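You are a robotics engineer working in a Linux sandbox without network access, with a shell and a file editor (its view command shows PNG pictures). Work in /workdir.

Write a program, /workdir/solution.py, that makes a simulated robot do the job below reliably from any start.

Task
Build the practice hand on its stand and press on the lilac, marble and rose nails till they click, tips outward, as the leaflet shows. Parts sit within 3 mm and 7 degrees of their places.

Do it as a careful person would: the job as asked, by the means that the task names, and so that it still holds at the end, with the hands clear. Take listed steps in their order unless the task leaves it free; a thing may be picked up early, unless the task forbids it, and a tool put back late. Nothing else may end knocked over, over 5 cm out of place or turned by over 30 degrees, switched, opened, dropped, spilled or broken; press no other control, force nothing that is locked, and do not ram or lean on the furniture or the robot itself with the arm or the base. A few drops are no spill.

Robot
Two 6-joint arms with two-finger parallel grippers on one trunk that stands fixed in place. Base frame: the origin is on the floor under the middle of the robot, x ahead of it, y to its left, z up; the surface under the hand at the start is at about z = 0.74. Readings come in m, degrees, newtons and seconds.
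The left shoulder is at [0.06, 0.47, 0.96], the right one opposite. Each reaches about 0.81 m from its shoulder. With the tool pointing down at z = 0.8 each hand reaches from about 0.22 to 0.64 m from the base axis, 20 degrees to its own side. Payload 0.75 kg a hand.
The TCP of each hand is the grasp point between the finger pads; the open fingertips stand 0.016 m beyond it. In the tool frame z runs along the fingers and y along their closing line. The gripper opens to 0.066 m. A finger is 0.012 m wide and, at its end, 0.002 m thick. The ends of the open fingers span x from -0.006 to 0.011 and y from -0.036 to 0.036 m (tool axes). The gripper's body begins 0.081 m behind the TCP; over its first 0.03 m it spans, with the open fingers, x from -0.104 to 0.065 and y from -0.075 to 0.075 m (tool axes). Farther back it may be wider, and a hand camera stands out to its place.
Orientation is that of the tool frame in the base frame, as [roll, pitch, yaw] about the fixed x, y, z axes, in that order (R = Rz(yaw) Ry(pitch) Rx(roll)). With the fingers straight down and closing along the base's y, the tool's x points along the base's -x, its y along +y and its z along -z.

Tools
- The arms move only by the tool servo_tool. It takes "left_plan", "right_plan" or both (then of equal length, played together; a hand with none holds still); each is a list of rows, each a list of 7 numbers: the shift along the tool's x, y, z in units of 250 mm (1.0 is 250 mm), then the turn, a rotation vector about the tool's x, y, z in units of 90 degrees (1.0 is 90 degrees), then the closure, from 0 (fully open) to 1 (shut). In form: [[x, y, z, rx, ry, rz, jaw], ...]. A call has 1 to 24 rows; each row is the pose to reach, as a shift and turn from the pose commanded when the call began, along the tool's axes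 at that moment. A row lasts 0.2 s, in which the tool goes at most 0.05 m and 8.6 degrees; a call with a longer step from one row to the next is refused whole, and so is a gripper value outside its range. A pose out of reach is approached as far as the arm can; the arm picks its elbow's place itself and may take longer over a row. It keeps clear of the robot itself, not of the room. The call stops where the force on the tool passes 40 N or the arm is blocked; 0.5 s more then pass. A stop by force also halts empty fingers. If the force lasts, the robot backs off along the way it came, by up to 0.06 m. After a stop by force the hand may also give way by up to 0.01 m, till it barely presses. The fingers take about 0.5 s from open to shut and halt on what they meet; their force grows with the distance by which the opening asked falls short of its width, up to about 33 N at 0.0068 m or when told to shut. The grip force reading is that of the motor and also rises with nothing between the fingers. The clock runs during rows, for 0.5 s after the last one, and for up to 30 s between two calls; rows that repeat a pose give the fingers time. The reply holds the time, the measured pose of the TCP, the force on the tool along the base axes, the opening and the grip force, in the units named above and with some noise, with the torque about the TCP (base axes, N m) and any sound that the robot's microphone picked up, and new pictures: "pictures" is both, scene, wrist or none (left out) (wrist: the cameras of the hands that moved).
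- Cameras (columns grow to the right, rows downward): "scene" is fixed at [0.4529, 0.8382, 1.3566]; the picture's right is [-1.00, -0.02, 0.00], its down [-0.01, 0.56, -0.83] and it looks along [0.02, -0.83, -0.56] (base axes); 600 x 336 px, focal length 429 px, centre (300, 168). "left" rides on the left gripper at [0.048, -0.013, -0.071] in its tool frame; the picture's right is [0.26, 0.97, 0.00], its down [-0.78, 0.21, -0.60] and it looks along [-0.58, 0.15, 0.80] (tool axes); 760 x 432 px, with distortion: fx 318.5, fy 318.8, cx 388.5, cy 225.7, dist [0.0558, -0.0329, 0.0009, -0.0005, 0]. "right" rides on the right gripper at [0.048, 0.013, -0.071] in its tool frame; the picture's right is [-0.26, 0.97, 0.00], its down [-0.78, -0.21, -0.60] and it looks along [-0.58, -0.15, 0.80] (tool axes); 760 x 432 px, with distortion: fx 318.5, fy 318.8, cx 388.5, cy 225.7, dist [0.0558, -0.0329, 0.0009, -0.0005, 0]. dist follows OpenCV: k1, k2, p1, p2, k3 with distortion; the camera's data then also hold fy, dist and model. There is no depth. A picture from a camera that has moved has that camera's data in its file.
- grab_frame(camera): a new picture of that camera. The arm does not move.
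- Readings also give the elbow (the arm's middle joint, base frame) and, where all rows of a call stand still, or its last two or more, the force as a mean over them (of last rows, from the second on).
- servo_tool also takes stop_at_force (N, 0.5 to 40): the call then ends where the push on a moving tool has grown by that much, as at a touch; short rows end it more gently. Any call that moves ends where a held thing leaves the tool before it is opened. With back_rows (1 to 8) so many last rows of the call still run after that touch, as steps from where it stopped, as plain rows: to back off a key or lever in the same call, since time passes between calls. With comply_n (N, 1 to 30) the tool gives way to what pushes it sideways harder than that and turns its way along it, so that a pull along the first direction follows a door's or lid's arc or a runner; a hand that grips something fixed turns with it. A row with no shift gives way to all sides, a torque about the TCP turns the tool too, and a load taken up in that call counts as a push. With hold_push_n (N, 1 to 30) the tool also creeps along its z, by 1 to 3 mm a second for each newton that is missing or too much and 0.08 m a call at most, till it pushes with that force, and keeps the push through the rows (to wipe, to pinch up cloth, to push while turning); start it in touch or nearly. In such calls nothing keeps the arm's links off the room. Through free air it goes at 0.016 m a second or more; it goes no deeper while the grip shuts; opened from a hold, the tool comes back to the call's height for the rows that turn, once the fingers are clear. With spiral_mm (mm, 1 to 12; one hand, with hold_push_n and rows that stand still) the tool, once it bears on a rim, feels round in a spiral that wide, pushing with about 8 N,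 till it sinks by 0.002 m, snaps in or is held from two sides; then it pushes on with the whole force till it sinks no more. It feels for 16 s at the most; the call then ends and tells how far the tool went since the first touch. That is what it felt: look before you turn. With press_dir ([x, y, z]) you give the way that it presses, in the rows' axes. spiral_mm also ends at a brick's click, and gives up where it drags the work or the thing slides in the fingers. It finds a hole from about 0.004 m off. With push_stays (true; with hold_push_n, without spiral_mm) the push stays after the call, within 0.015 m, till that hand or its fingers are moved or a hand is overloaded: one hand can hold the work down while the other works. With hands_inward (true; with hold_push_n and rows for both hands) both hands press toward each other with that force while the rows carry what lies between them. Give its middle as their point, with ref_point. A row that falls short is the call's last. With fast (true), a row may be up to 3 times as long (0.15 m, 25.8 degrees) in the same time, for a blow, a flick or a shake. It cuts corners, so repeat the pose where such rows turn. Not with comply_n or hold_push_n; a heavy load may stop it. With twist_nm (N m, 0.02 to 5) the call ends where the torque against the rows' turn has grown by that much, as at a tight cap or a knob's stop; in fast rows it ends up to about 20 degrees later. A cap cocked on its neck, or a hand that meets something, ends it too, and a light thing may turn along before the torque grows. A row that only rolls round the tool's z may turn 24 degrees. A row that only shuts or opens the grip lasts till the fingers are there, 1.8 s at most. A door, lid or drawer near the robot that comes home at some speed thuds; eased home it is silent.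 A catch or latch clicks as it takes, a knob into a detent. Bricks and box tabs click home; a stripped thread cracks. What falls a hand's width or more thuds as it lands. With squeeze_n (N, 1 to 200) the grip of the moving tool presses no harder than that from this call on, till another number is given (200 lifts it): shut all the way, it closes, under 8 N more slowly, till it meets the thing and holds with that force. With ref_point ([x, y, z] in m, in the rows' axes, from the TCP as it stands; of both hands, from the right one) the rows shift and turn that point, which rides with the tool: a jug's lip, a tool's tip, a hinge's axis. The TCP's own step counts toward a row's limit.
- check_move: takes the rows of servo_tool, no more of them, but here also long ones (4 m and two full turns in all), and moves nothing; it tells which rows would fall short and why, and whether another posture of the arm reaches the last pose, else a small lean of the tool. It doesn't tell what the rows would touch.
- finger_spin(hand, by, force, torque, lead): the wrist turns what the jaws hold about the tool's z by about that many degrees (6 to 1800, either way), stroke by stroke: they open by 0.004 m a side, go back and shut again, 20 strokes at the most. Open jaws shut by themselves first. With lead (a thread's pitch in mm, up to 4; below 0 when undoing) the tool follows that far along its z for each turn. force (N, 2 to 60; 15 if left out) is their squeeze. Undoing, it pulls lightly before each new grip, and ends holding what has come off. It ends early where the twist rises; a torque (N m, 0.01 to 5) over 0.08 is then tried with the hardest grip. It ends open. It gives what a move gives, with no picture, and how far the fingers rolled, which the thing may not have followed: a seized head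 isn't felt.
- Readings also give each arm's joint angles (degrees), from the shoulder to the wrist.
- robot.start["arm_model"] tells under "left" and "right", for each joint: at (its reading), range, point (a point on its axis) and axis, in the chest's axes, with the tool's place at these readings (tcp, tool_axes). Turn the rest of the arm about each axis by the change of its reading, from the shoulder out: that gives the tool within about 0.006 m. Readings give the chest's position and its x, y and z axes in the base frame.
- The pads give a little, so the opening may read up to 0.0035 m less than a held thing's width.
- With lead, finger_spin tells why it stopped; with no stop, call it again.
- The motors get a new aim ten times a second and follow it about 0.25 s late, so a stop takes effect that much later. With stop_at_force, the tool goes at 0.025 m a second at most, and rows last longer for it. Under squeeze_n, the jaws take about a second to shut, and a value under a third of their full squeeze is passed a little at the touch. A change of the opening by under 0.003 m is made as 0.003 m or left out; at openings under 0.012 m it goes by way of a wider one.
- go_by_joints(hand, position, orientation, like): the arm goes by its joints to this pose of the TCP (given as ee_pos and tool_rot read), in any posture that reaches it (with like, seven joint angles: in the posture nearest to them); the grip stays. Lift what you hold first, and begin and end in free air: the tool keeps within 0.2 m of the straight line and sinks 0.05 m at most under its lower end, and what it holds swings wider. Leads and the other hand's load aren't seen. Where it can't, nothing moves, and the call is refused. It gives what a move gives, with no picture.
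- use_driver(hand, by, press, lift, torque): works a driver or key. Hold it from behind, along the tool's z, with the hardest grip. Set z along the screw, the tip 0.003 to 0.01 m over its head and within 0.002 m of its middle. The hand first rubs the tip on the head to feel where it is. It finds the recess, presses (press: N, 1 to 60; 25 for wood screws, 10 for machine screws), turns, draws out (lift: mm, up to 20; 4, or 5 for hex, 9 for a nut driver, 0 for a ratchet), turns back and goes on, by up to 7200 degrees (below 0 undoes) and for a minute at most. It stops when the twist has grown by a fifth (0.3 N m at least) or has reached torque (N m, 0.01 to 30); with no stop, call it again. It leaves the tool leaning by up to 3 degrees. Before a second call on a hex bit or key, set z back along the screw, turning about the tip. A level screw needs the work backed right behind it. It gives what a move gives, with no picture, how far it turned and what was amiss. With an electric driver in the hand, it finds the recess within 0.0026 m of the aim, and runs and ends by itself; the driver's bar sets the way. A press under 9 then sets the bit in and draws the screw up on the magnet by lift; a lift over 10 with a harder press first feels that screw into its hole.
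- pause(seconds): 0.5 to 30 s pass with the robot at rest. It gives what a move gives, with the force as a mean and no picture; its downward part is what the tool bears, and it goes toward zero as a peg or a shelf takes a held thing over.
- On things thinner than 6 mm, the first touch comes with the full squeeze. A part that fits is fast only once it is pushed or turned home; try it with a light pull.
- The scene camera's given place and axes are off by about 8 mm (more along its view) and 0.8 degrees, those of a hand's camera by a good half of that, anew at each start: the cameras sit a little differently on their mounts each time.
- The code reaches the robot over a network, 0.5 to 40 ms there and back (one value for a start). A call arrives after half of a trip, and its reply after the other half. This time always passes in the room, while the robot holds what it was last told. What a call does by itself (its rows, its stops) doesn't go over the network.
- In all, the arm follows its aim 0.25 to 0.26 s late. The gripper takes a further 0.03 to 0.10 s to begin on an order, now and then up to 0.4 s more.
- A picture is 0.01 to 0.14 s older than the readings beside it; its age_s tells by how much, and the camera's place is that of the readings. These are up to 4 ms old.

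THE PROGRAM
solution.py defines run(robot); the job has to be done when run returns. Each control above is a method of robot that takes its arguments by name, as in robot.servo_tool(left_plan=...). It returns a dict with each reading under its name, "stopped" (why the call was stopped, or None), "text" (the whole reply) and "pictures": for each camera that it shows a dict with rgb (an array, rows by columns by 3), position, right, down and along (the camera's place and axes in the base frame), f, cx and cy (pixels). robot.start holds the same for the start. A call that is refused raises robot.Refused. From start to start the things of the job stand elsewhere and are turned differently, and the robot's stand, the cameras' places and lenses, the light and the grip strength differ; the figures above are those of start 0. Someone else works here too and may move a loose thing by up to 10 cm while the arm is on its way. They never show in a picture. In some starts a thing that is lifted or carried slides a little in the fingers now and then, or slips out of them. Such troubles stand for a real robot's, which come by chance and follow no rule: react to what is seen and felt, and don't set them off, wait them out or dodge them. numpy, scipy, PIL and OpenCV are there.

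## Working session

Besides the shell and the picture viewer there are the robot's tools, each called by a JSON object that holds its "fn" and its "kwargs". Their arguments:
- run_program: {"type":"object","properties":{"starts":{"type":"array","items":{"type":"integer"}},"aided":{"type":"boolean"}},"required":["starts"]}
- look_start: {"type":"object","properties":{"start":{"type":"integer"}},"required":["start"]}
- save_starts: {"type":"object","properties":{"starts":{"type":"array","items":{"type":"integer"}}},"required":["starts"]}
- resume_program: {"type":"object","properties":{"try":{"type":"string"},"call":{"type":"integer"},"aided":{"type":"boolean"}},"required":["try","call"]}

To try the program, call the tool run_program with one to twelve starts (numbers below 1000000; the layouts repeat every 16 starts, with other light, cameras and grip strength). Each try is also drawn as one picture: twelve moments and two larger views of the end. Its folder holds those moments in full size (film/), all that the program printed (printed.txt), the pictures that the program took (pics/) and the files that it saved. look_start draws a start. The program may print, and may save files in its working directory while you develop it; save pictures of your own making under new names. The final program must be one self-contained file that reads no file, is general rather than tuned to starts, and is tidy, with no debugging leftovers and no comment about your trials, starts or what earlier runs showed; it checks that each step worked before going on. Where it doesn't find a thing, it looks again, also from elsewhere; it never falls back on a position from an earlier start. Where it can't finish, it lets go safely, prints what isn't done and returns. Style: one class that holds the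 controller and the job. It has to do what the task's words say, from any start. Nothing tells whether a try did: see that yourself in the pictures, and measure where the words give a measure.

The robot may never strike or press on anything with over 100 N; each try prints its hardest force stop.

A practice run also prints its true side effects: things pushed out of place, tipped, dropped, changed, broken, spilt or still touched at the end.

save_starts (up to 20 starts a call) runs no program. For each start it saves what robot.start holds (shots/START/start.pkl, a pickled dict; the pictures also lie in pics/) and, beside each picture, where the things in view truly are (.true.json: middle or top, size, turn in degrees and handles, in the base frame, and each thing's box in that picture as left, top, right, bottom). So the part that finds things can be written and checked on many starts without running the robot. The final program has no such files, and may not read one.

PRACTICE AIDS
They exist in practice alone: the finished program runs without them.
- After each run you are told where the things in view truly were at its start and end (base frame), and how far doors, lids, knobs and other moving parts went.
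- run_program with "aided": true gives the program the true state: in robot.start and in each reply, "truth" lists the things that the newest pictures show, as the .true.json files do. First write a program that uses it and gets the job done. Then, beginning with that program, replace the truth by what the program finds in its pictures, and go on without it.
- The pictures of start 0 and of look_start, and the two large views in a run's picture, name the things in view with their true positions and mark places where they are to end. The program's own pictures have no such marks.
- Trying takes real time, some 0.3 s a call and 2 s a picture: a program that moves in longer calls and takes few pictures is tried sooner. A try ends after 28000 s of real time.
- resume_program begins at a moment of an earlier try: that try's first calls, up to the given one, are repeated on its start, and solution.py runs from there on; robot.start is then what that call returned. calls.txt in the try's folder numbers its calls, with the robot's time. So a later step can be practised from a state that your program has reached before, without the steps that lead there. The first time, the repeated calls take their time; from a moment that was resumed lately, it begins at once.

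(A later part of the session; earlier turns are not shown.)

```bash
cd /workdir && cat src/b2_pictures.py src/b3_kinds.py
```

```text
# ---------------------------------------------------------------- pictures

SHAPE_ERROR = 0.15 * MM


def project(view, points):
    """Pixels of points given in the camera frame; points out of sight fall far outside."""
    z = np.maximum(points[..., 2], 1e-4)
    x, y = points[..., 0] / z, points[..., 1] / z
    near = x * x + y * y < 2.5
    r = np.minimum(x * x + y * y, 2.5)
    k1, k2, p1, p2 = view.dist[:4]
    gain = 1 + k1 * r + k2 * r * r
    u = x * gain + near * (2 * p1 * x * y + p2 * (r + 2 * x * x))
    v = y * gain + near * (2 * p2 * x * y + p1 * (r + 2 * y * y))
    return np.stack([u, v], -1) * view.focal + view.centre


def sample(image, pixels):
    pixels = np.clip(pixels, -99, 9999).astype(np.float32)
    return cv2.remap(image, pixels[..., 0], pixels[..., 1], cv2.INTER_LINEAR, borderMode=cv2.BORDER_REPLICATE)


def in_frame(view, pixels, margin=3):
    return np.all((pixels > margin) & (pixels < np.array(view.rgb.shape[1::-1]) - 1 - margin), axis=-1)


def colours(rgb):
    """Logarithmic brightness, red against green and blue against green."""
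    log = np.log(cv2.GaussianBlur(rgb.astype(np.float32), (0, 0), 1.0) + 8)
    return log.mean(2), log[..., 0] - log[..., 1], log[..., 2] - log[..., 1]


def camera_tint(rgb):
    """The camera's colour cast, judged by the wooden table top."""
    light, u, v = colours(rgb)
    wood = (u - v > 0.25) & (u + v < 0.05) & (light > 4.3) & (rgb.max(2) < 245)
    if wood.mean() < 0.03:
        return 0.0, 0.0
    return np.clip([np.median(u[wood]) - 0.19, np.median(v[wood]) + 0.235], -0.08, 0.08).tolist()


def develop(picture, tint):
    """A picture with its lens data and, for each tone, a map of where it shows."""
    light, u, v = colours(picture['rgb'])
    u, v = u - tint[0], v - tint[1]
    neutral = expit((v + 0.10) / 0.025) * expit((0.15 - u) / 0.025) * expit((0.07 - v + u) / 0.025)
    maps = {
        SKIN: expit((u + 1.05 * v - 0.02) / 0.02) * expit((u - 0.14) / 0.02) * expit(-v / 0.03) * expit((light - 3.7) / 0.12),
        WHITE: neutral * expit((light - 4.45) / 0.12),
        BOARD: expit((v - u - 0.07) / 0.03) * expit((0.03 - u) / 0.02),
        PURPLE: expit((u + v - 0.26) / 0.06) * expit((v - 0.5 * u - 0.02) / 0.04) * expit((u - 0.06) / 0.03),
        ROSE: expit((u + v - 0.42) / 0.06) * expit((0.5 * u - v) / 0.04),
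        PALE: neutral * expit((light - 4.3) / 0.12),
        WOOD: ((np.abs(u - 0.19) < 0.07) & (np.abs(v + 0.235) < 0.09) & (light > 4.3)).astype(np.float32),
    }
    return Bag(rgb=cv2.GaussianBlur(picture['rgb'].astype(np.float32), (0, 0), 0.7), maps=maps,
               focal=np.array([picture['f'], picture.get('fy', picture['f'])]),
               centre=np.array([picture['cx'], picture['cy']]), dist=np.asarray(picture.get('dist', np.zeros(5))))


def outline(view, body, T, scene, gap=3.0):
    """Visible outline points of a body at T in the camera frame, and how a twist of it moves them in the picture."""
    eye = inv(T)[:3, 3]
    facing = np.einsum('efk,ek->ef', body.normals, eye - body.edges[:, 0]) > 0
    rim = (facing[:, 0] != facing[:, 1]) & (body.tones[body.owner] != HIDDEN)
    ends, owner = body.edges[rim], body.owner[rim]
    seen = apply(T, ends)
    length = norm(np.diff(seen[..., :2] / np.maximum(seen[..., 2:], 0.03), axis=1)[:, 0], axis=1) * view.focal[0]
    total = np.r_[0, np.cumsum(np.minimum(length, 1500))]
    at = np.arange(gap / 2, total[-1], gap)
    e = np.searchsorted(total, at, side='right') - 1
    along = ends[e, 1] - ends[e, 0]
    points = ends[e, 0] + along * ((at - total[e]) / np.diff(total)[e])[:, None]
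    out = np.cross(along, points - eye)
    out *= (np.sign(np.sum(out * (points - body.middles[owner[e]]), 1)) / norm(out, axis=1))[:, None]
    rays, tone = apply(T, points + 0.25 * MM * out), body.tones[owner[e]]
    pixels = project(view, apply(T, points))
    keep = np.isinf(first_met([(body, T)], rays)[0])
    whole = max(keep.sum(), 1)
    depth, behind = first_met(scene, rays)
    keep = in_frame(view, pixels) & (rays[:, 2] > 0.02) & (behind != tone) & (behind != HIDDEN) & \
        ((depth - 1) * norm(rays, axis=1) > -1.5 * MM)
    points, along, rays, pixels, tone = (a[keep] for a in (points, along, rays, pixels, tone))
    moves = np.stack([project(view, apply(T, points + 1e-6 * axis)) - pixels for axis in np.eye(3)], 2) / 1e-6
    tangent = np.einsum('nik,nk->ni', moves, along)
    normal = tangent[:, ::-1] * [1, -1] / np.maximum(norm(tangent, axis=1), 1e-9)[:, None]
    normal *= np.sign(np.sum(normal * (project(view, rays) - pixels), 1))[:, None]
    slope = np.einsum('nik,ni->nk', moves, normal)
    return Bag(points=points, pixels=pixels, normal=normal, tone=tone, shown=len(points) / whole,
               J=np.c_[slope, np.cross(points, slope)])


def shape_noise(rim):
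    """How a model's errors and a picture's blur shift neighbouring outline points alike (square pixels)."""
    scale = norm(rim.J[:, :3], axis=1) * SHAPE_ERROR
    return np.outer(scale, scale) * np.exp(-0.5 * cdist(rim.points, rim.points, 'sqeuclidean') / 0.012 ** 2) + 0.25 ** 2


def find_edges(view, rim, reach):
    """For each outline point the edges met along its normal: offsets in pixels and how well each fits its tone."""
    steps = np.arange(-reach - 4, reach + 5)
    line = rim.pixels[:, None] + steps[None, :, None] * rim.normal[:, None]
    side = rim.normal[:, None, ::-1] * [1.3, -1.3]
    rgb = (sample(view.rgb, line - side) + sample(view.rgb, line) + sample(view.rgb, line + side)) / 3
    n = len(steps)

    def window(a, start):
        return sum(a[:, 4 + k:n - 4 + k] for k in range(start, start + 3)) / 3

    fit = np.zeros((len(line), n - 8))
    light = np.log(rgb.mean(2) + 8)
    darker = window(light, 1) - window(light, -3)
    for tone in np.unique(rim.tone):
        rows = rim.tone == tone
        if tone in view.maps:
            member = sample(view.maps[tone], line[rows])
            inside = (window(member, -4) + window(member, -3)) / 2
            outside = (window(member, 1) + window(member, 2)) / 2
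            fit[rows] = np.clip(1.4 * (inside - outside), 0, 1) ** 2
        elif tone == DARK:
            fit[rows] = np.clip(darker[rows] / 0.5, 0, 1) ** 2 * expit((window(light[rows], 1) - 4.25) / 0.06)
        else:
            fit[rows] = np.clip(darker[rows] / 0.15, 0, 1) ** 2
    slope = norm(rgb[:, 2:] - rgb[:, :-2], axis=2)
    before, peak, after = slope[:, 2:-4], slope[:, 3:-3], slope[:, 4:-2]
    offset = steps[4:-4] + np.clip(0.5 * (before - after) / np.minimum(before - 2 * peak + after, -1e-6), -0.5, 0.5)
    strongest = cv2.dilate(peak, np.ones((1, 7), np.uint8))
    fit *= (peak >= before) & (peak > after) & in_frame(view, line[:, 4:-4], 2)
    return offset, fit * (peak / np.maximum(strongest, 1e-6)) ** 2 * peak / (peak + 8)


def nearest_edge(offset, fit, expected, width):
    """The offset of the edge near where it is expected, and a weight from 0 to 1 for there being one."""
    weight = fit * np.exp(-0.5 * ((offset - expected[:, None]) / width) ** 2)
    total = weight.sum(1)
    return (weight * offset).sum(1) / np.maximum(total, 1e-9), total / (total + 0.12)


def align(view, bodies, covers, doubt):
    """Fits (body, pose) pairs, whose twists have the joint covariance doubt, to the edges in a picture."""
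    count = len(bodies)
    twists, reach = np.zeros((count, 6)), None
    for _ in range(6):
        placed = [(body, T @ from_twist(twist)) for (body, T), twist in zip(bodies, twists)]
        rims = [outline(view, body, T, placed + covers) for body, T in placed]
        if reach is None:
            blocks = [doubt[6 * k:6 * k + 6, 6 * k:6 * k + 6] for k in range(count)]
            reach = np.array([np.sqrt(np.max(np.sum(rim.J @ block * rim.J, 1), initial=0)) for rim, block in zip(rims, blocks)])
            reach = np.clip(2 * reach + 2, 5, 40)
        edges = [find_edges(view, rim, int(far)) if len(rim.J) else None for rim, far in zip(rims, reach)]
        start, noises = twists.copy(), [shape_noise(rim) for rim in rims]
        for share in (0.5, 0.35, 0.25, 0.18):
            H, pull, hits = np.zeros((6 * count, 6 * count)), np.zeros((count, 6)), np.zeros(count)
            for k, rim in enumerate(rims):
                if edges[k]:
                    width = max(reach[k] * share, 0.9)
                    offset, weight = nearest_edge(*edges[k], rim.J @ (twists[k] - start[k]), width)
                    weighted = solve(noises[k] + np.diag((1.5 * width) ** 2 / (weight + 1e-6)), rim.J).T
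                    H[6 * k:6 * k + 6, 6 * k:6 * k + 6] = weighted @ rim.J
                    pull[k], hits[k] = weighted @ (offset + rim.J @ start[k]), weight.mean()
            twists = (doubt @ solve(np.eye(6 * count) + H @ doubt, pull.ravel())).reshape(-1, 6)
        if reach.max() <= 4:
            break
        reach = np.maximum(reach * 0.5, 4)
    return Bag(twists=twists, H=H, pull=pull.ravel(), hits=hits, rims=rims)


def stencil(body, tone, yaw, grid, cells):
    """A body seen from above on a grid: +1 where it has the tone, and as much below 0 in a band around that."""
    mask = np.zeros((2 * cells + 1,) * 2, np.uint8)
    for corners in (c for c, own in zip(body.corners, body.tones) if own == tone):
        hull = cv2.convexHull((apply(spin('z', yaw), corners - body.centre)[:, :2] / grid + cells).astype(np.float32))
        cv2.fillConvexPoly(mask, np.round(hull * 8).astype(np.int32), 1, shift=3)
    mask = cv2.erode(mask, np.ones((2, 2), np.uint8)) if mask.sum() > 60 else mask
    band = cv2.dilate(mask, np.ones((9, 9), np.uint8)) - cv2.dilate(mask, np.ones((3, 3), np.uint8))
    return (mask / mask.sum() - band / band.sum()).astype(np.float32)


def candidates(view, camera, scene, kind, most, leaflet):
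    """Poses on the table at which a picture looks like a thing of this kind, leaving out what the scene explains."""
    body, grid = kind.body, kind.grid * MM
    height = TABLE + kind.lies[0] * MM
    xs, ys = np.arange(0.2, 0.78, grid), np.arange(-0.52, 0.52, grid)
    rays = apply(inv(camera), np.stack(np.broadcast_arrays(xs[None], ys[:, None], height + body.centre[2]), -1))
    pixels = project(view, rays)
    free = in_frame(view, pixels) & (norm(rays, axis=2) < 0.5)
    if leaflet is not None:
        free &= (xs[None] < leaflet[0] + 0.03) | (np.abs(ys[:, None] - leaflet[1]) > 0.26)
    depth, met = first_met(scene, rays[free])
    free[free] = depth > 0.995
    layers = [(tone, share, ((sample(view.maps[tone], pixels) - 0.5) * free).astype(np.float32)) for tone, share in kind.tones]
    rows, columns = np.nonzero(cv2.blur(layers[0][2], (5, 5)) > 0.25)
    if not len(rows):
        return []
    cells = int(body.radius / grid) + 5
    y0, x0 = max(rows.min() - cells, 0), max(columns.min() - cells, 0)
    window = np.s_[y0:rows.max() + cells, x0:columns.max() + cells]
    yaws = np.arange(0, 360, kind.yaw_step)
    scores = np.array([sum(share * cv2.filter2D(layer[window], -1, stencil(body, tone, yaw, grid, cells),
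                                                borderType=cv2.BORDER_CONSTANT) for tone, share, layer in layers) for yaw in yaws])
    best, found = scores.max(0), []
    while len(found) < most and best.max() > kind.likeness:
        row, column = np.unravel_index(best.argmax(), best.shape)
        T = pose((xs[x0 + column], ys[y0 + row], height)) @ spin('z', yaws[scores[:, row, column].argmax()])
        found.append(T @ pose(-body.centre * (1, 1, 0)))
        cv2.circle(best, (int(column), int(row)), int(0.7 * body.radius / grid), 0, -1)
    return found


def floor_votes(view, camera, scene, floor):
    """Where on a grid a picture shows the table top ending towards the robot, and where a board (+) or none (-)."""
    rays = apply(inv(camera), floor)
    pixels = project(view, rays)
    free = in_frame(view, pixels)
    free[free] = np.isinf(first_met(scene, rays[free])[0])
    log = np.log(sample(view.rgb, pixels) + 8)
    ends = np.roll(sample(view.maps[WOOD], pixels), -1, 0) * (norm(log - np.roll(log, 2, 0), axis=2) > 0.2)
    return np.array([ends * cv2.erode(free.astype(np.uint8), np.ones((7, 5), np.uint8)), free * (sample(view.maps[BOARD], pixels) - 0.3)])
# ---------------------------------------------------------------- the things

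def kind_of(name, body, tones, grid, yaw_step, likeness, lies, doubt, variants=(), **more):
    """lies: height of the origin over the table (mm), first the likeliest; variants: poses that look much alike."""
    about = pose(body.centre)
    return Bag(name=name, body=body, tones=tones, grid=grid, yaw_step=yaw_step, likeness=likeness, lies=lies, doubt=doubt,
               variants=[about @ turn @ inv(about) for turn in variants], **more)


def finger_kind(name, length, half_width, half_height):
    return kind_of(name, finger_shape(length, half_width, half_height), ((SKIN, 0.75), (PALE, 0.25)), 2, 6, 0.45,
                   half_height + np.array([3, 0, 6, 10]), spread((8, 8, 4), (6, 6, 6)),
                   [spin('y', roll) for roll in (90, -90, 180)], group='finger', length=length, width=2 * half_width + 0.5)


def nail_kind(name, tone):
    return kind_of(name, nail_shape(tone), ((tone, 1),), 1.5, 15, 0.55, np.array([18, 0, 6, 10]), spread((6, 6, 9), (4, 4, 12)),
                   [spin('z', 180)], group='nail', width=14.2)


FLAT = spread((12, 12, 0.2), (0.1, 0.1, 5))
STAND = kind_of('stand', stand_shape(), ((WHITE, 1),), 4, 5, 0.4, [0], FLAT, [spin('z', a) for a in (90, 180, 270)], group='stand', width=36)
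CRADLE = kind_of('cradle bar', cradle_shape(), ((PURPLE, 1),), 3, 5, 0.5, np.array([4, 0, 6, 10]), spread((8, 8, 4), (7, 5, 6)),
                 [spin('z', 180)], group='cradle', width=23.5)
PALM = kind_of('palm', palm_shape(), ((SKIN, 1),), 3, 10, 0.5, np.array([5, 0, 6, 10]), spread((8, 8, 3), (3, 3, 9)),
               [spin('z', a) for a in range(30, 360, 30)], group='palm', width=53.5)
LONG = finger_kind('long finger', 84.25, 8.05, 8)
MEDIUM = finger_kind('medium finger', 74.15, 8.05, 8)
SHORT = finger_kind('short finger', 58.15, 7.33, 8)
THUMB = finger_kind('thumb', 56.2, 9.58, 8.95)
MARBLE, LILAC, ROSY = nail_kind('marble nail', PALE), nail_kind('lilac nail', PURPLE), nail_kind('rose nail', ROSE)
KINDS = STAND, CRADLE, PALM, LONG, MEDIUM, MEDIUM, SHORT, THUMB, MARBLE, MARBLE, LILAC, LILAC, ROSY


def kinds_like(kind):
    return list({other.name: other for other in KINDS if other.group == kind.group}.values())
```

```bash
cd /workdir && cat src/b4_grips.py src/b5_steps.py src/c_head.py src/d_arm.py
```

```text
# ---------------------------------------------------------------- the gripper's shape and its grips (mm)

TIP = shift(3, 0, 16)
PAD_BEYOND_TIP = 1.7
SHALLOW = -1
WRIST = np.array([0, 0, -0.2])
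# rail, jaw roots, motor, bracket, camera and wrist
BLOCKS = (((-20, 30), (-75, 75), (-104, -77)), ((-33, 30), (-45, 45), (-77, -45)), ((-35, 20), (-24, 24), (-140, -104)),
          ((-108, -35), (-26, 26), (-142, -96)), ((30, 66), (-27, 27), (-98, -70)), ((-36, 36), (-36, 36), (-220, -140)))
HOUSING = np.vstack([box(*(np.linspace(low, high, 2 + (high - low) // 26) for low, high in block)) for block in BLOCKS]) * MM
BLADE = np.array([(x, y, z) for z, left, right, inner, outer in
                  (np.array([16, -1.9, 8, 0, 1.75]) + share * np.array([-58, -20.7, 11.5, 5.6, 25]) for share in np.linspace(0, 1, 14) ** 2)
                  for x in np.linspace(left, right, 5) for y in (inner, outer)]) * MM


def jaw_points(width):
    return np.vstack([(BLADE + (0, width * MM / 2, 0)) * (1, side, 1) for side in (1, -1)])


OTHER_HAND = shape(*[(box(*(np.add(span, (-8, 8)) for span in block)), DARK) for block in BLOCKS], (jaw_points(28) / MM, DARK))


def distance_to(body, points):
    """How far points, given in the body's frame, at least lie outside it."""
    return np.maximum.reduceat(points @ body.planes[:, :3].T + body.planes[:, 3], body.first, axis=1).min()


def grips_at(spots, watched=(0, 0, 0), askew=False):
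    """Tool poses in a part's frame for spots (x, y, z of the fingertips, heading, cost), flipped and leant.

    A grip costs more if the camera faces away from the watched point. Askew grips only serve to bring a part nearer.
    """
    grips = []
    for (x, y, z, yaw, cost), flip, lean in product(spots, (0, 180), range(-48, 49, 8)):
        T = shift(x, y, z + 5 * abs(np.sin(lean * DEG))) @ spin('z', yaw + flip) @ spin('y', -lean) @ DOWN @ inv(TIP)
        blind = apply(inv(T), np.array(watched) * MM)[0] > 20 * MM
        grips.append(Bag(T=T, cost=cost + (lean / 20) ** 2 + 2 * blind, crowding=0, askew=askew, shallow=z == SHALLOW))
    return grips


def grips_for(kind):
    if kind is STAND:
        return grips_at([(-10, 21, 28, 90, 0), (-10, 21, 28, 0, 0)], (-10, 21, 28))
    if kind is CRADLE:
        return grips_at([(126 * np.sin(a * DEG), 120 - 126 * np.cos(a * DEG), 5, a, (a / 8) ** 2) for a in (0, 7, -7, 14, -14)])
    if kind is PALM:
        return grips_at([(0.5, 51, 7, 90, 0)])
    if kind.group == 'nail':
        grips = grips_at([(0, 4, 0.9, 90, 0)], (0, 40, 0))
        for grip in grips:
            # leaning out over the nail's tip leaves room for the hand that holds the palm
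            grip.crowding = np.clip(26 - np.arcsin(grip.T[1, 2]) / DEG, 0, 30) / 3
        return grips + grips_at([(0, 0, 0.9, 90 + a, 12) for a in (25, -25)], askew=True)
    spots = [(0, -y, z, 90, ((y - 28) / 12) ** 2 + cost) for y in np.arange(22, kind.length - 22, 9) for z, cost in ((-4, 0), (SHALLOW, 4))]
    return grips_at(spots, (0, 16, 0)) + grips_at([(0, -28, -4, 90 + a, abs(a) / 2) for a in (20, -20, 40, -40)], askew=True)


for _kind in KINDS:
    _kind.grips = grips_for(_kind)
PALM_HOLDS = grips_at([(x, y, 24.1 + PAD_BEYOND_TIP, yaw, cost) for yaw in range(0, 180, 20)
                       for x, y, cost in ((0, -15, 0), (18, -22, 0.5), (-18, -22, 0.5), (0, -38, 1), (0, 12, 0.5))], (0, -15, 24))
# ---------------------------------------------------------------- the leaflet's steps (mm)

def finger_seat(angle):
    return shift(0, 22.9, 12) @ spin('z', angle) @ shift(y=-88.3)


def nail_seat(finger):
    return shift(0, 6.5 - finger.length, 3.5)


# name, kind of part, what it goes on, its seat in the frame of that
STEPS = (
    ('cradle bar', CRADLE, 'stand', shift(-10, -68.2, 8.8)),
    ('palm', PALM, 'stand', shift(-10.3, 27.8, 23.0)),
    ('middle finger', LONG, 'palm', finger_seat(7)),
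    ('index finger', MEDIUM, 'palm', finger_seat(21)),
    ('ring finger', MEDIUM, 'palm', finger_seat(-7)),
    ('little finger', SHORT, 'palm', finger_seat(-21)),
    ('thumb', THUMB, 'palm', shift(47.3, -18.6, 12) @ spin('z', 52)),
    ('middle nail', MARBLE, 'middle finger', nail_seat(LONG)),
    ('ring nail', MARBLE, 'ring finger', nail_seat(MEDIUM)),
    ('index nail', LILAC, 'index finger', nail_seat(MEDIUM)),
    ('little nail', LILAC, 'little finger', nail_seat(SHORT)),
    ('thumb nail', ROSY, 'thumb', nail_seat(THUMB)),
)

# out: the way that a part comes off; depth: how far it engages; point: where it engages; way: stations before the seat
FITS = {
    'cradle': Bag(out=np.array([0, 0, 1]), depth=8.3, point=(0, 0, 0), way=((0, 0, 28), (0, 0, 13))),
    'palm': Bag(out=np.array([0, 0, 1]), depth=14.5, point=(0, -7, 0), way=((0, 0, 34), (0, 0, 19))),
    'finger': Bag(out=np.array([0, -1, 0]), depth=17.3, point=(0, 17, 0), way=((0, -25, 18), (0, -22, 3))),
    'nail': Bag(out=np.array([0, 0, 1]), depth=1, point=(0, 0, 0), way=((0, -2, 20), (0, -1, 7))),
}
# ---------------------------------------------------------------- the robot

JOINTS = [0, 1, 3, 4, 5, 6]
REACH = 0.590
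STIFFNESS = np.array([3, 3.3, 6.6, 0.4, 1.0, 0.14]) / DEG
JITTER = np.array([0.06, 0.14, 0.2, 0.17, 0.2, 0.15]) * DEG
WOBBLE = spread(0.5, 0.2)
ARM_SPREAD = np.r_[np.array([2, 1.5, 1.5, 3, 3, 3]) * DEG, spread(2, 0.5), 0.03, 0.03, 0.03, WOBBLE, spread(5, 0.5)]
MODEL_SPREAD = spread(0.1, 0.1)
RELAY_COST = 8
SCORE = attrgetter('score')
# x, y on the arm's own side, distance, heading and pitch of the first looks
SURVEY = ((0.46, 0.03, 0.28, -45, 5), (0.44, 0.21, 0.30, 0, -20), (0.54, 0.21, 0.28, -10, -10),
          (0.43, 0.29, 0.27, -75, -15), (0.45, 0.15, 0.26, 60, -10))
GROUPS = 'stand', 'palm', 'cradle', 'finger', 'nail'


class Setback(Exception):
    """A step did not work out and has to be begun again."""


class HandBuilder:
    def __init__(self, robot):
        self.robot = robot
        self.left, self.right = self.arms = self.make_arm('left', 1), self.make_arm('right', -1)
        self.things = [Bag(kind=kind, T=None, parent=None, last=None, seen=None, hit=0, best_hit=0, shown=0) for kind in KINDS]
        self.stand = self.things[0]
        end = 0
        for item, size in [(arm, len(ARM_SPREAD)) for arm in self.arms] + [(thing, 6) for thing in self.things]:
            item.slots = np.arange(end, end + size)
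            end += size
        self.doubt = np.diag(np.r_[ARM_SPREAD, ARM_SPREAD, np.zeros(6 * len(KINDS))] ** 2)
        self.steps = {'stand': Bag(name='stand', thing=self.stand, on=None, done=True, failures=0)}
        for name, kind, on, seat in STEPS:
            self.steps[name] = Bag(name=name, kind=kind, on=self.steps[on], seat=seat, fit=FITS[kind.group],
                                   thing=None, done=False, failures=0)
        self.table_edge = self.leaflet = None
        self.boards, self.posts = [], []
        self.clicks = 0
        self.take_readings(robot.start)
    # ------------------------------------------------------------ arm model

    def make_arm(self, name, side):
        start = self.robot.start
        model = start['arm_model'][name]
        chest = np.array(start['chest position'])
        axes = np.array(model['axis'])[JOINTS]
        tool = Rotation.from_matrix(np.array(model['tool_axes']).T).as_matrix()
        camera = Rotation.from_matrix(np.array([[0.2564 * side, 0.9666, 0], [-0.7757, 0.2058 * side, -0.5967],
                                                [-0.5765, 0.1529 * side, 0.8026]]).T).as_matrix()
        return Bag(name=name, side=side, at=np.array(model['at'])[JOINTS] * DEG,
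                   limits=np.array(model['range'])[JOINTS] * DEG, points=np.array(model['point'])[JOINTS] + chest,
                   axes=axes / norm(axes, axis=1)[:, None], tool=pose(model['tcp'] + chest, tool),
                   mount=pose((0.0483, -0.0126 * side, -0.0708), camera), errors=np.zeros(len(ARM_SPREAD)),
                   q=None, aim=None, jaw=0.0, push=0, load=None, tint=None)

    def chain(self, arm, q):
        """The tool's pose as it is read at these joint angles, and its Jacobian in the base frame."""
        T, axes, points = np.eye(4), [], []
        for axis, point, angle in zip(arm.axes, arm.points, q - arm.at):
            axes.append(T[:3, :3] @ axis)
            points.append(apply(T, point))
            R = rotation(axis * angle)
            T = T @ pose(point - R @ point, R)
        T = T @ arm.tool
        axes = np.array(axes)
        return T, np.vstack([np.cross(axes, T[:3, 3] - np.array(points)).T, axes.T])

    def leverage(self, T, J):
        """How far each joint lifts the weight of the hand."""
        return J[2] + np.cross(J[3:].T, -0.12 * T[:3, 2])[:, 2]

    def error_basis(self, T, J):
        """How joint offsets, a tool offset, sag and local play move the true tool, as twists in its own frame."""
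        own = np.kron(np.eye(2), T[:3, :3].T) @ J
        return np.c_[own, np.eye(6), (own * self.leverage(T, J))[:, [1, 2, 4]], np.eye(6), np.zeros((6, 6))]

    def true_chain(self, arm, q):
        T, J = self.chain(arm, q)
        return T @ from_twist(self.error_basis(T, J) @ arm.errors), J

    def tool(self, arm):
        return self.true_chain(arm, arm.q)[0]

    def miss(self, T, goal):
        return np.r_[goal[:3, 3] - T[:3, 3], Rotation.from_matrix(goal[:3, :3] @ T[:3, :3].T).as_rotvec()]

    def joints_for(self, arm, goal, seed=None):
        """Joint angles that bring the true tool to the goal, or None."""
        wrist = apply(goal, WRIST) - arm.points[1]
        if norm(wrist) > REACH + 0.012:
            return None
        q = seed
        if q is None:
            bearing = np.arctan2(wrist[1], wrist[0])
            bend = np.arccos(min(norm(wrist) / 0.606, 0.99))
            q = np.array([-arm.side * bearing, np.pi / 2 - bend, 2 * bend, 0, np.pi / 2 - bend, 0])
            q[5] = to_twist(inv(self.chain(arm, q)[0]) @ goal)[5] * np.sign(arm.axes[5] @ arm.tool[:3, 2])
        for _ in range(25):
            T, J = self.true_chain(arm, q)
            error = self.miss(T, goal)
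            if norm(error) < 2e-5:
                break
            step = solve(J.T @ J + 1e-5 * np.eye(6), J.T @ error)
            q = q + step * min(1, 0.4 / np.abs(step).max())
        else:
            return None
        if seed is None:
            q[5] = (q[5] + np.pi) % (2 * np.pi) - np.pi
        inside = np.all((q > arm.limits[:, 0] + 4 * DEG) & (q < arm.limits[:, 1] - 4 * DEG))
        return q if inside and q[2] > 14 * DEG and q[4] > 10 * DEG else None

    def dead_band(self, arm, q):
        """Middle and half width of the range of (command - angle) within which friction holds each joint."""
        lever = -self.leverage(*self.chain(arm, q))
        middle = np.array([0, -0.03 - 2.95 * lever[1], -1.1 * lever[2], 0, 0, 0])
        half = np.array([0.13, 0.45 + 1.42 * lever[1], 0.45, 0.2, 0.25, 0.15])
        return middle * DEG, half * DEG

    # ------------------------------------------------------------ arm motion

    def take_readings(self, reply):
        self.reply = reply
        self.clicks += any(line.startswith('heard') and ('snap' in line or 'click' in line) for line in reply['text'].splitlines())
        for arm in self.arms:
            read = pose(reply[arm.name + '_ee_pos'],
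                        Rotation.from_euler('xyz', reply[arm.name + '_tool_rot'], degrees=True).as_matrix())
            q = np.array(reply[arm.name + '_joint angles'])[JOINTS] * DEG
            T, J = self.chain(arm, q)
            weight = spread(0.1, 0.04) ** -2
            q += solve(J.T * weight @ J + np.eye(6) / (0.05 * DEG) ** 2, J.T * weight @ self.miss(T, read))
            if arm.q is not None:
                self.forget_play(arm, np.exp(-norm(q - arm.q) / (40 * DEG)))
            arm.q = q
            arm.width = reply[arm.name + '_gripper_width'] / MM
            if arm.aim is None:
                arm.aim = arm.q + self.dead_band(arm, arm.q)[0]

    def send(self, arm, aims, **options):
        """Commands joint angles, one row each."""
        back = inv(self.chain(arm, arm.aim)[0])
        scale = np.repeat([0.25, np.pi / 2], 3)
        rows = [[*map(float, to_twist(back @ self.chain(arm, q)[0]) / scale), float(arm.jaw)] for q in aims]
        reply = self.robot.servo_tool(**{arm.name + '_plan': rows}, **options)
        self.take_readings(reply)
        arm.aim = arm.q if reply['stopped'] else aims[-1]
        if arm.load and arm.jaw == 1 and (arm.width < 2 or 'left the tool' in (reply['stopped'] or '')):
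            thing, arm.load = arm.load, None
            self.lose(thing)
            raise Setback(f'the {thing.kind.name} slipped out')
        if reply['stopped']:
            raise Setback(f'the {arm.name} hand was stopped')
        return reply

    def drive(self, arm, path):
        """Runs through joint angles, adding to each command what friction takes from it."""
        before, way = arm.q, np.zeros(6)
        offset = arm.aim - arm.q - self.dead_band(arm, arm.q)[0]
        moved = np.abs(np.array(path) - arm.q).max(0) > 0.01 * DEG
        aims = []
        for q in path:
            way = np.where(np.abs(q - before) > 0.01 * DEG, np.sign(q - before), way)
            middle, half = self.dead_band(arm, q)
            if not aims:
                aims.append(arm.q + self.dead_band(arm, arm.q)[0] + offset + 0.8 * way * half)
            aims.append(q + middle + offset + way * half)
            before = q
        aims += [aims[-1]] * 2 + [before + middle + offset]
        aims = self.short_steps(arm, aims)
        while len(aims) > 24:
            self.send(arm, aims[:20])
            aims = aims[20:]
        self.send(arm, aims)
        arm.aim = np.where(moved, arm.q + self.dead_band(arm, arm.q)[0], arm.aim)

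    def short_steps(self, arm, aims):
        """Splits rows that would go farther than a row may."""
        rows, last = [], arm.aim
        for q in aims:
            step = self.miss(self.chain(arm, last)[0], self.chain(arm, q)[0])
            n = int(max(norm(step[:3]) / 0.046, norm(step[3:]) / (8 * DEG))) + 1
            rows += [last + (q - last) * k / n for k in range(1, n + 1)]
            last = q
        return rows

    def straight(self, arm, q0, q1, step):
        """Joint angles along a straight line of the tool, in steps of so many millimetres."""
        T0, T1 = self.true_chain(arm, q0)[0], self.true_chain(arm, q1)[0]
        n = int(max(norm(T1[:3, 3] - T0[:3, 3]) / (step * MM), np.abs(q1 - q0).max() / (7 * DEG))) + 1
        path = []
        for share in np.arange(1, n) / n:
            q = q0 + (q1 - q0) * share
            T = self.true_chain(arm, q)[0]
            T[:3, 3] = T0[:3, 3] + (T1[:3, 3] - T0[:3, 3]) * share
            exact = self.joints_for(arm, T, q)
            path.append(q if exact is None else exact)
        return path + [q1]

    def move(self, arm, goal, step=6):
        """Moves the true tool straight to a pose."""
        q = self.joints_for(arm, goal, arm.q)
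        if q is None:
            raise Setback('out of reach')
        self.drive(arm, self.straight(arm, arm.q, q, step))

    def settle(self, arm, goal, point=(0, 0, 0), within=(0.5, 0.5, 1.0), frame=np.eye(3), tries=12):
        """Brings a point that rides with the tool to its place, to so many millimetres along the frame's axes."""
        weight = 1 / spread(within, 1.0)
        turn = np.kron(np.eye(2), frame.T)
        for attempt in range(tries + 1):
            T, J = self.true_chain(arm, arm.q)
            error = self.miss(T, goal)
            error[:3] = apply(goal, point) - apply(T, point)
            error = weight * (turn @ error)
            if np.abs(error).max() < 1 or attempt == tries:
                return np.abs(error).max() < 1.6
            J[:3] += np.cross(J[3:].T, T[:3, :3] @ point).T
            J = weight[:, None] * (turn @ J)
            options = []
            for count in range(1, 7):
                for chosen in map(list, combinations(range(6), count)):
                    step = np.zeros(6)
                    step[chosen] = np.linalg.lstsq(J[:, chosen], error, rcond=None)[0]
                    options.append((norm(error - J @ step) ** 2 + norm(J[:, chosen] * JITTER[chosen]) ** 2, step))
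            self.drive(arm, [arm.q + min(options, key=lambda option: option[0])[1]])

    def press(self, arm, goal, point, force):
        """Bears down with a point that rides with the tool, keeping it over its place; tells how far below that it is (mm)."""
        T, J = self.true_chain(arm, arm.q)
        level = self.joints_for(arm, above(goal, (apply(T, point) - apply(goal, point))[2] / MM), arm.q)
        step = np.zeros(6) if level is None else 0.5 * (level - arm.q)
        kick = 0.5 * self.dead_band(arm, arm.q)[1] * np.sign(step) * (np.abs(step) > 0.05 * DEG)
        step += J.T @ np.r_[0, 0, -1, np.cross(T[:3, :3] @ point, (0, 0, -1))] * (force - arm.push) / STIFFNESS
        arm.push = force
        self.send(arm, [arm.aim + step * k / 3 + kick for k in (1, 2, 3, 3, 3)] + [arm.aim + step])
        return (apply(goal, point) - apply(self.tool(arm), point))[2] / MM

    def relax(self, arm):
        """Takes a push off without moving."""
        if arm.push:
            arm.push, step = 0, arm.q + self.dead_band(arm, arm.q)[0] - arm.aim
            self.send(arm, self.short_steps(arm, [arm.aim + step * k / 4 for k in (1, 2, 3, 4)]))

    def set_jaws(self, arm, width):
        """Opens the jaws to so many millimetres; 0 grips."""
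        jaw = float(np.clip(1 - width / 66, 0, 1))
        if jaw != arm.jaw:
            arm.jaw = jaw
            self.send(arm, [arm.aim])
            if width == 0:
                self.send(arm, [arm.aim] * 2)
```

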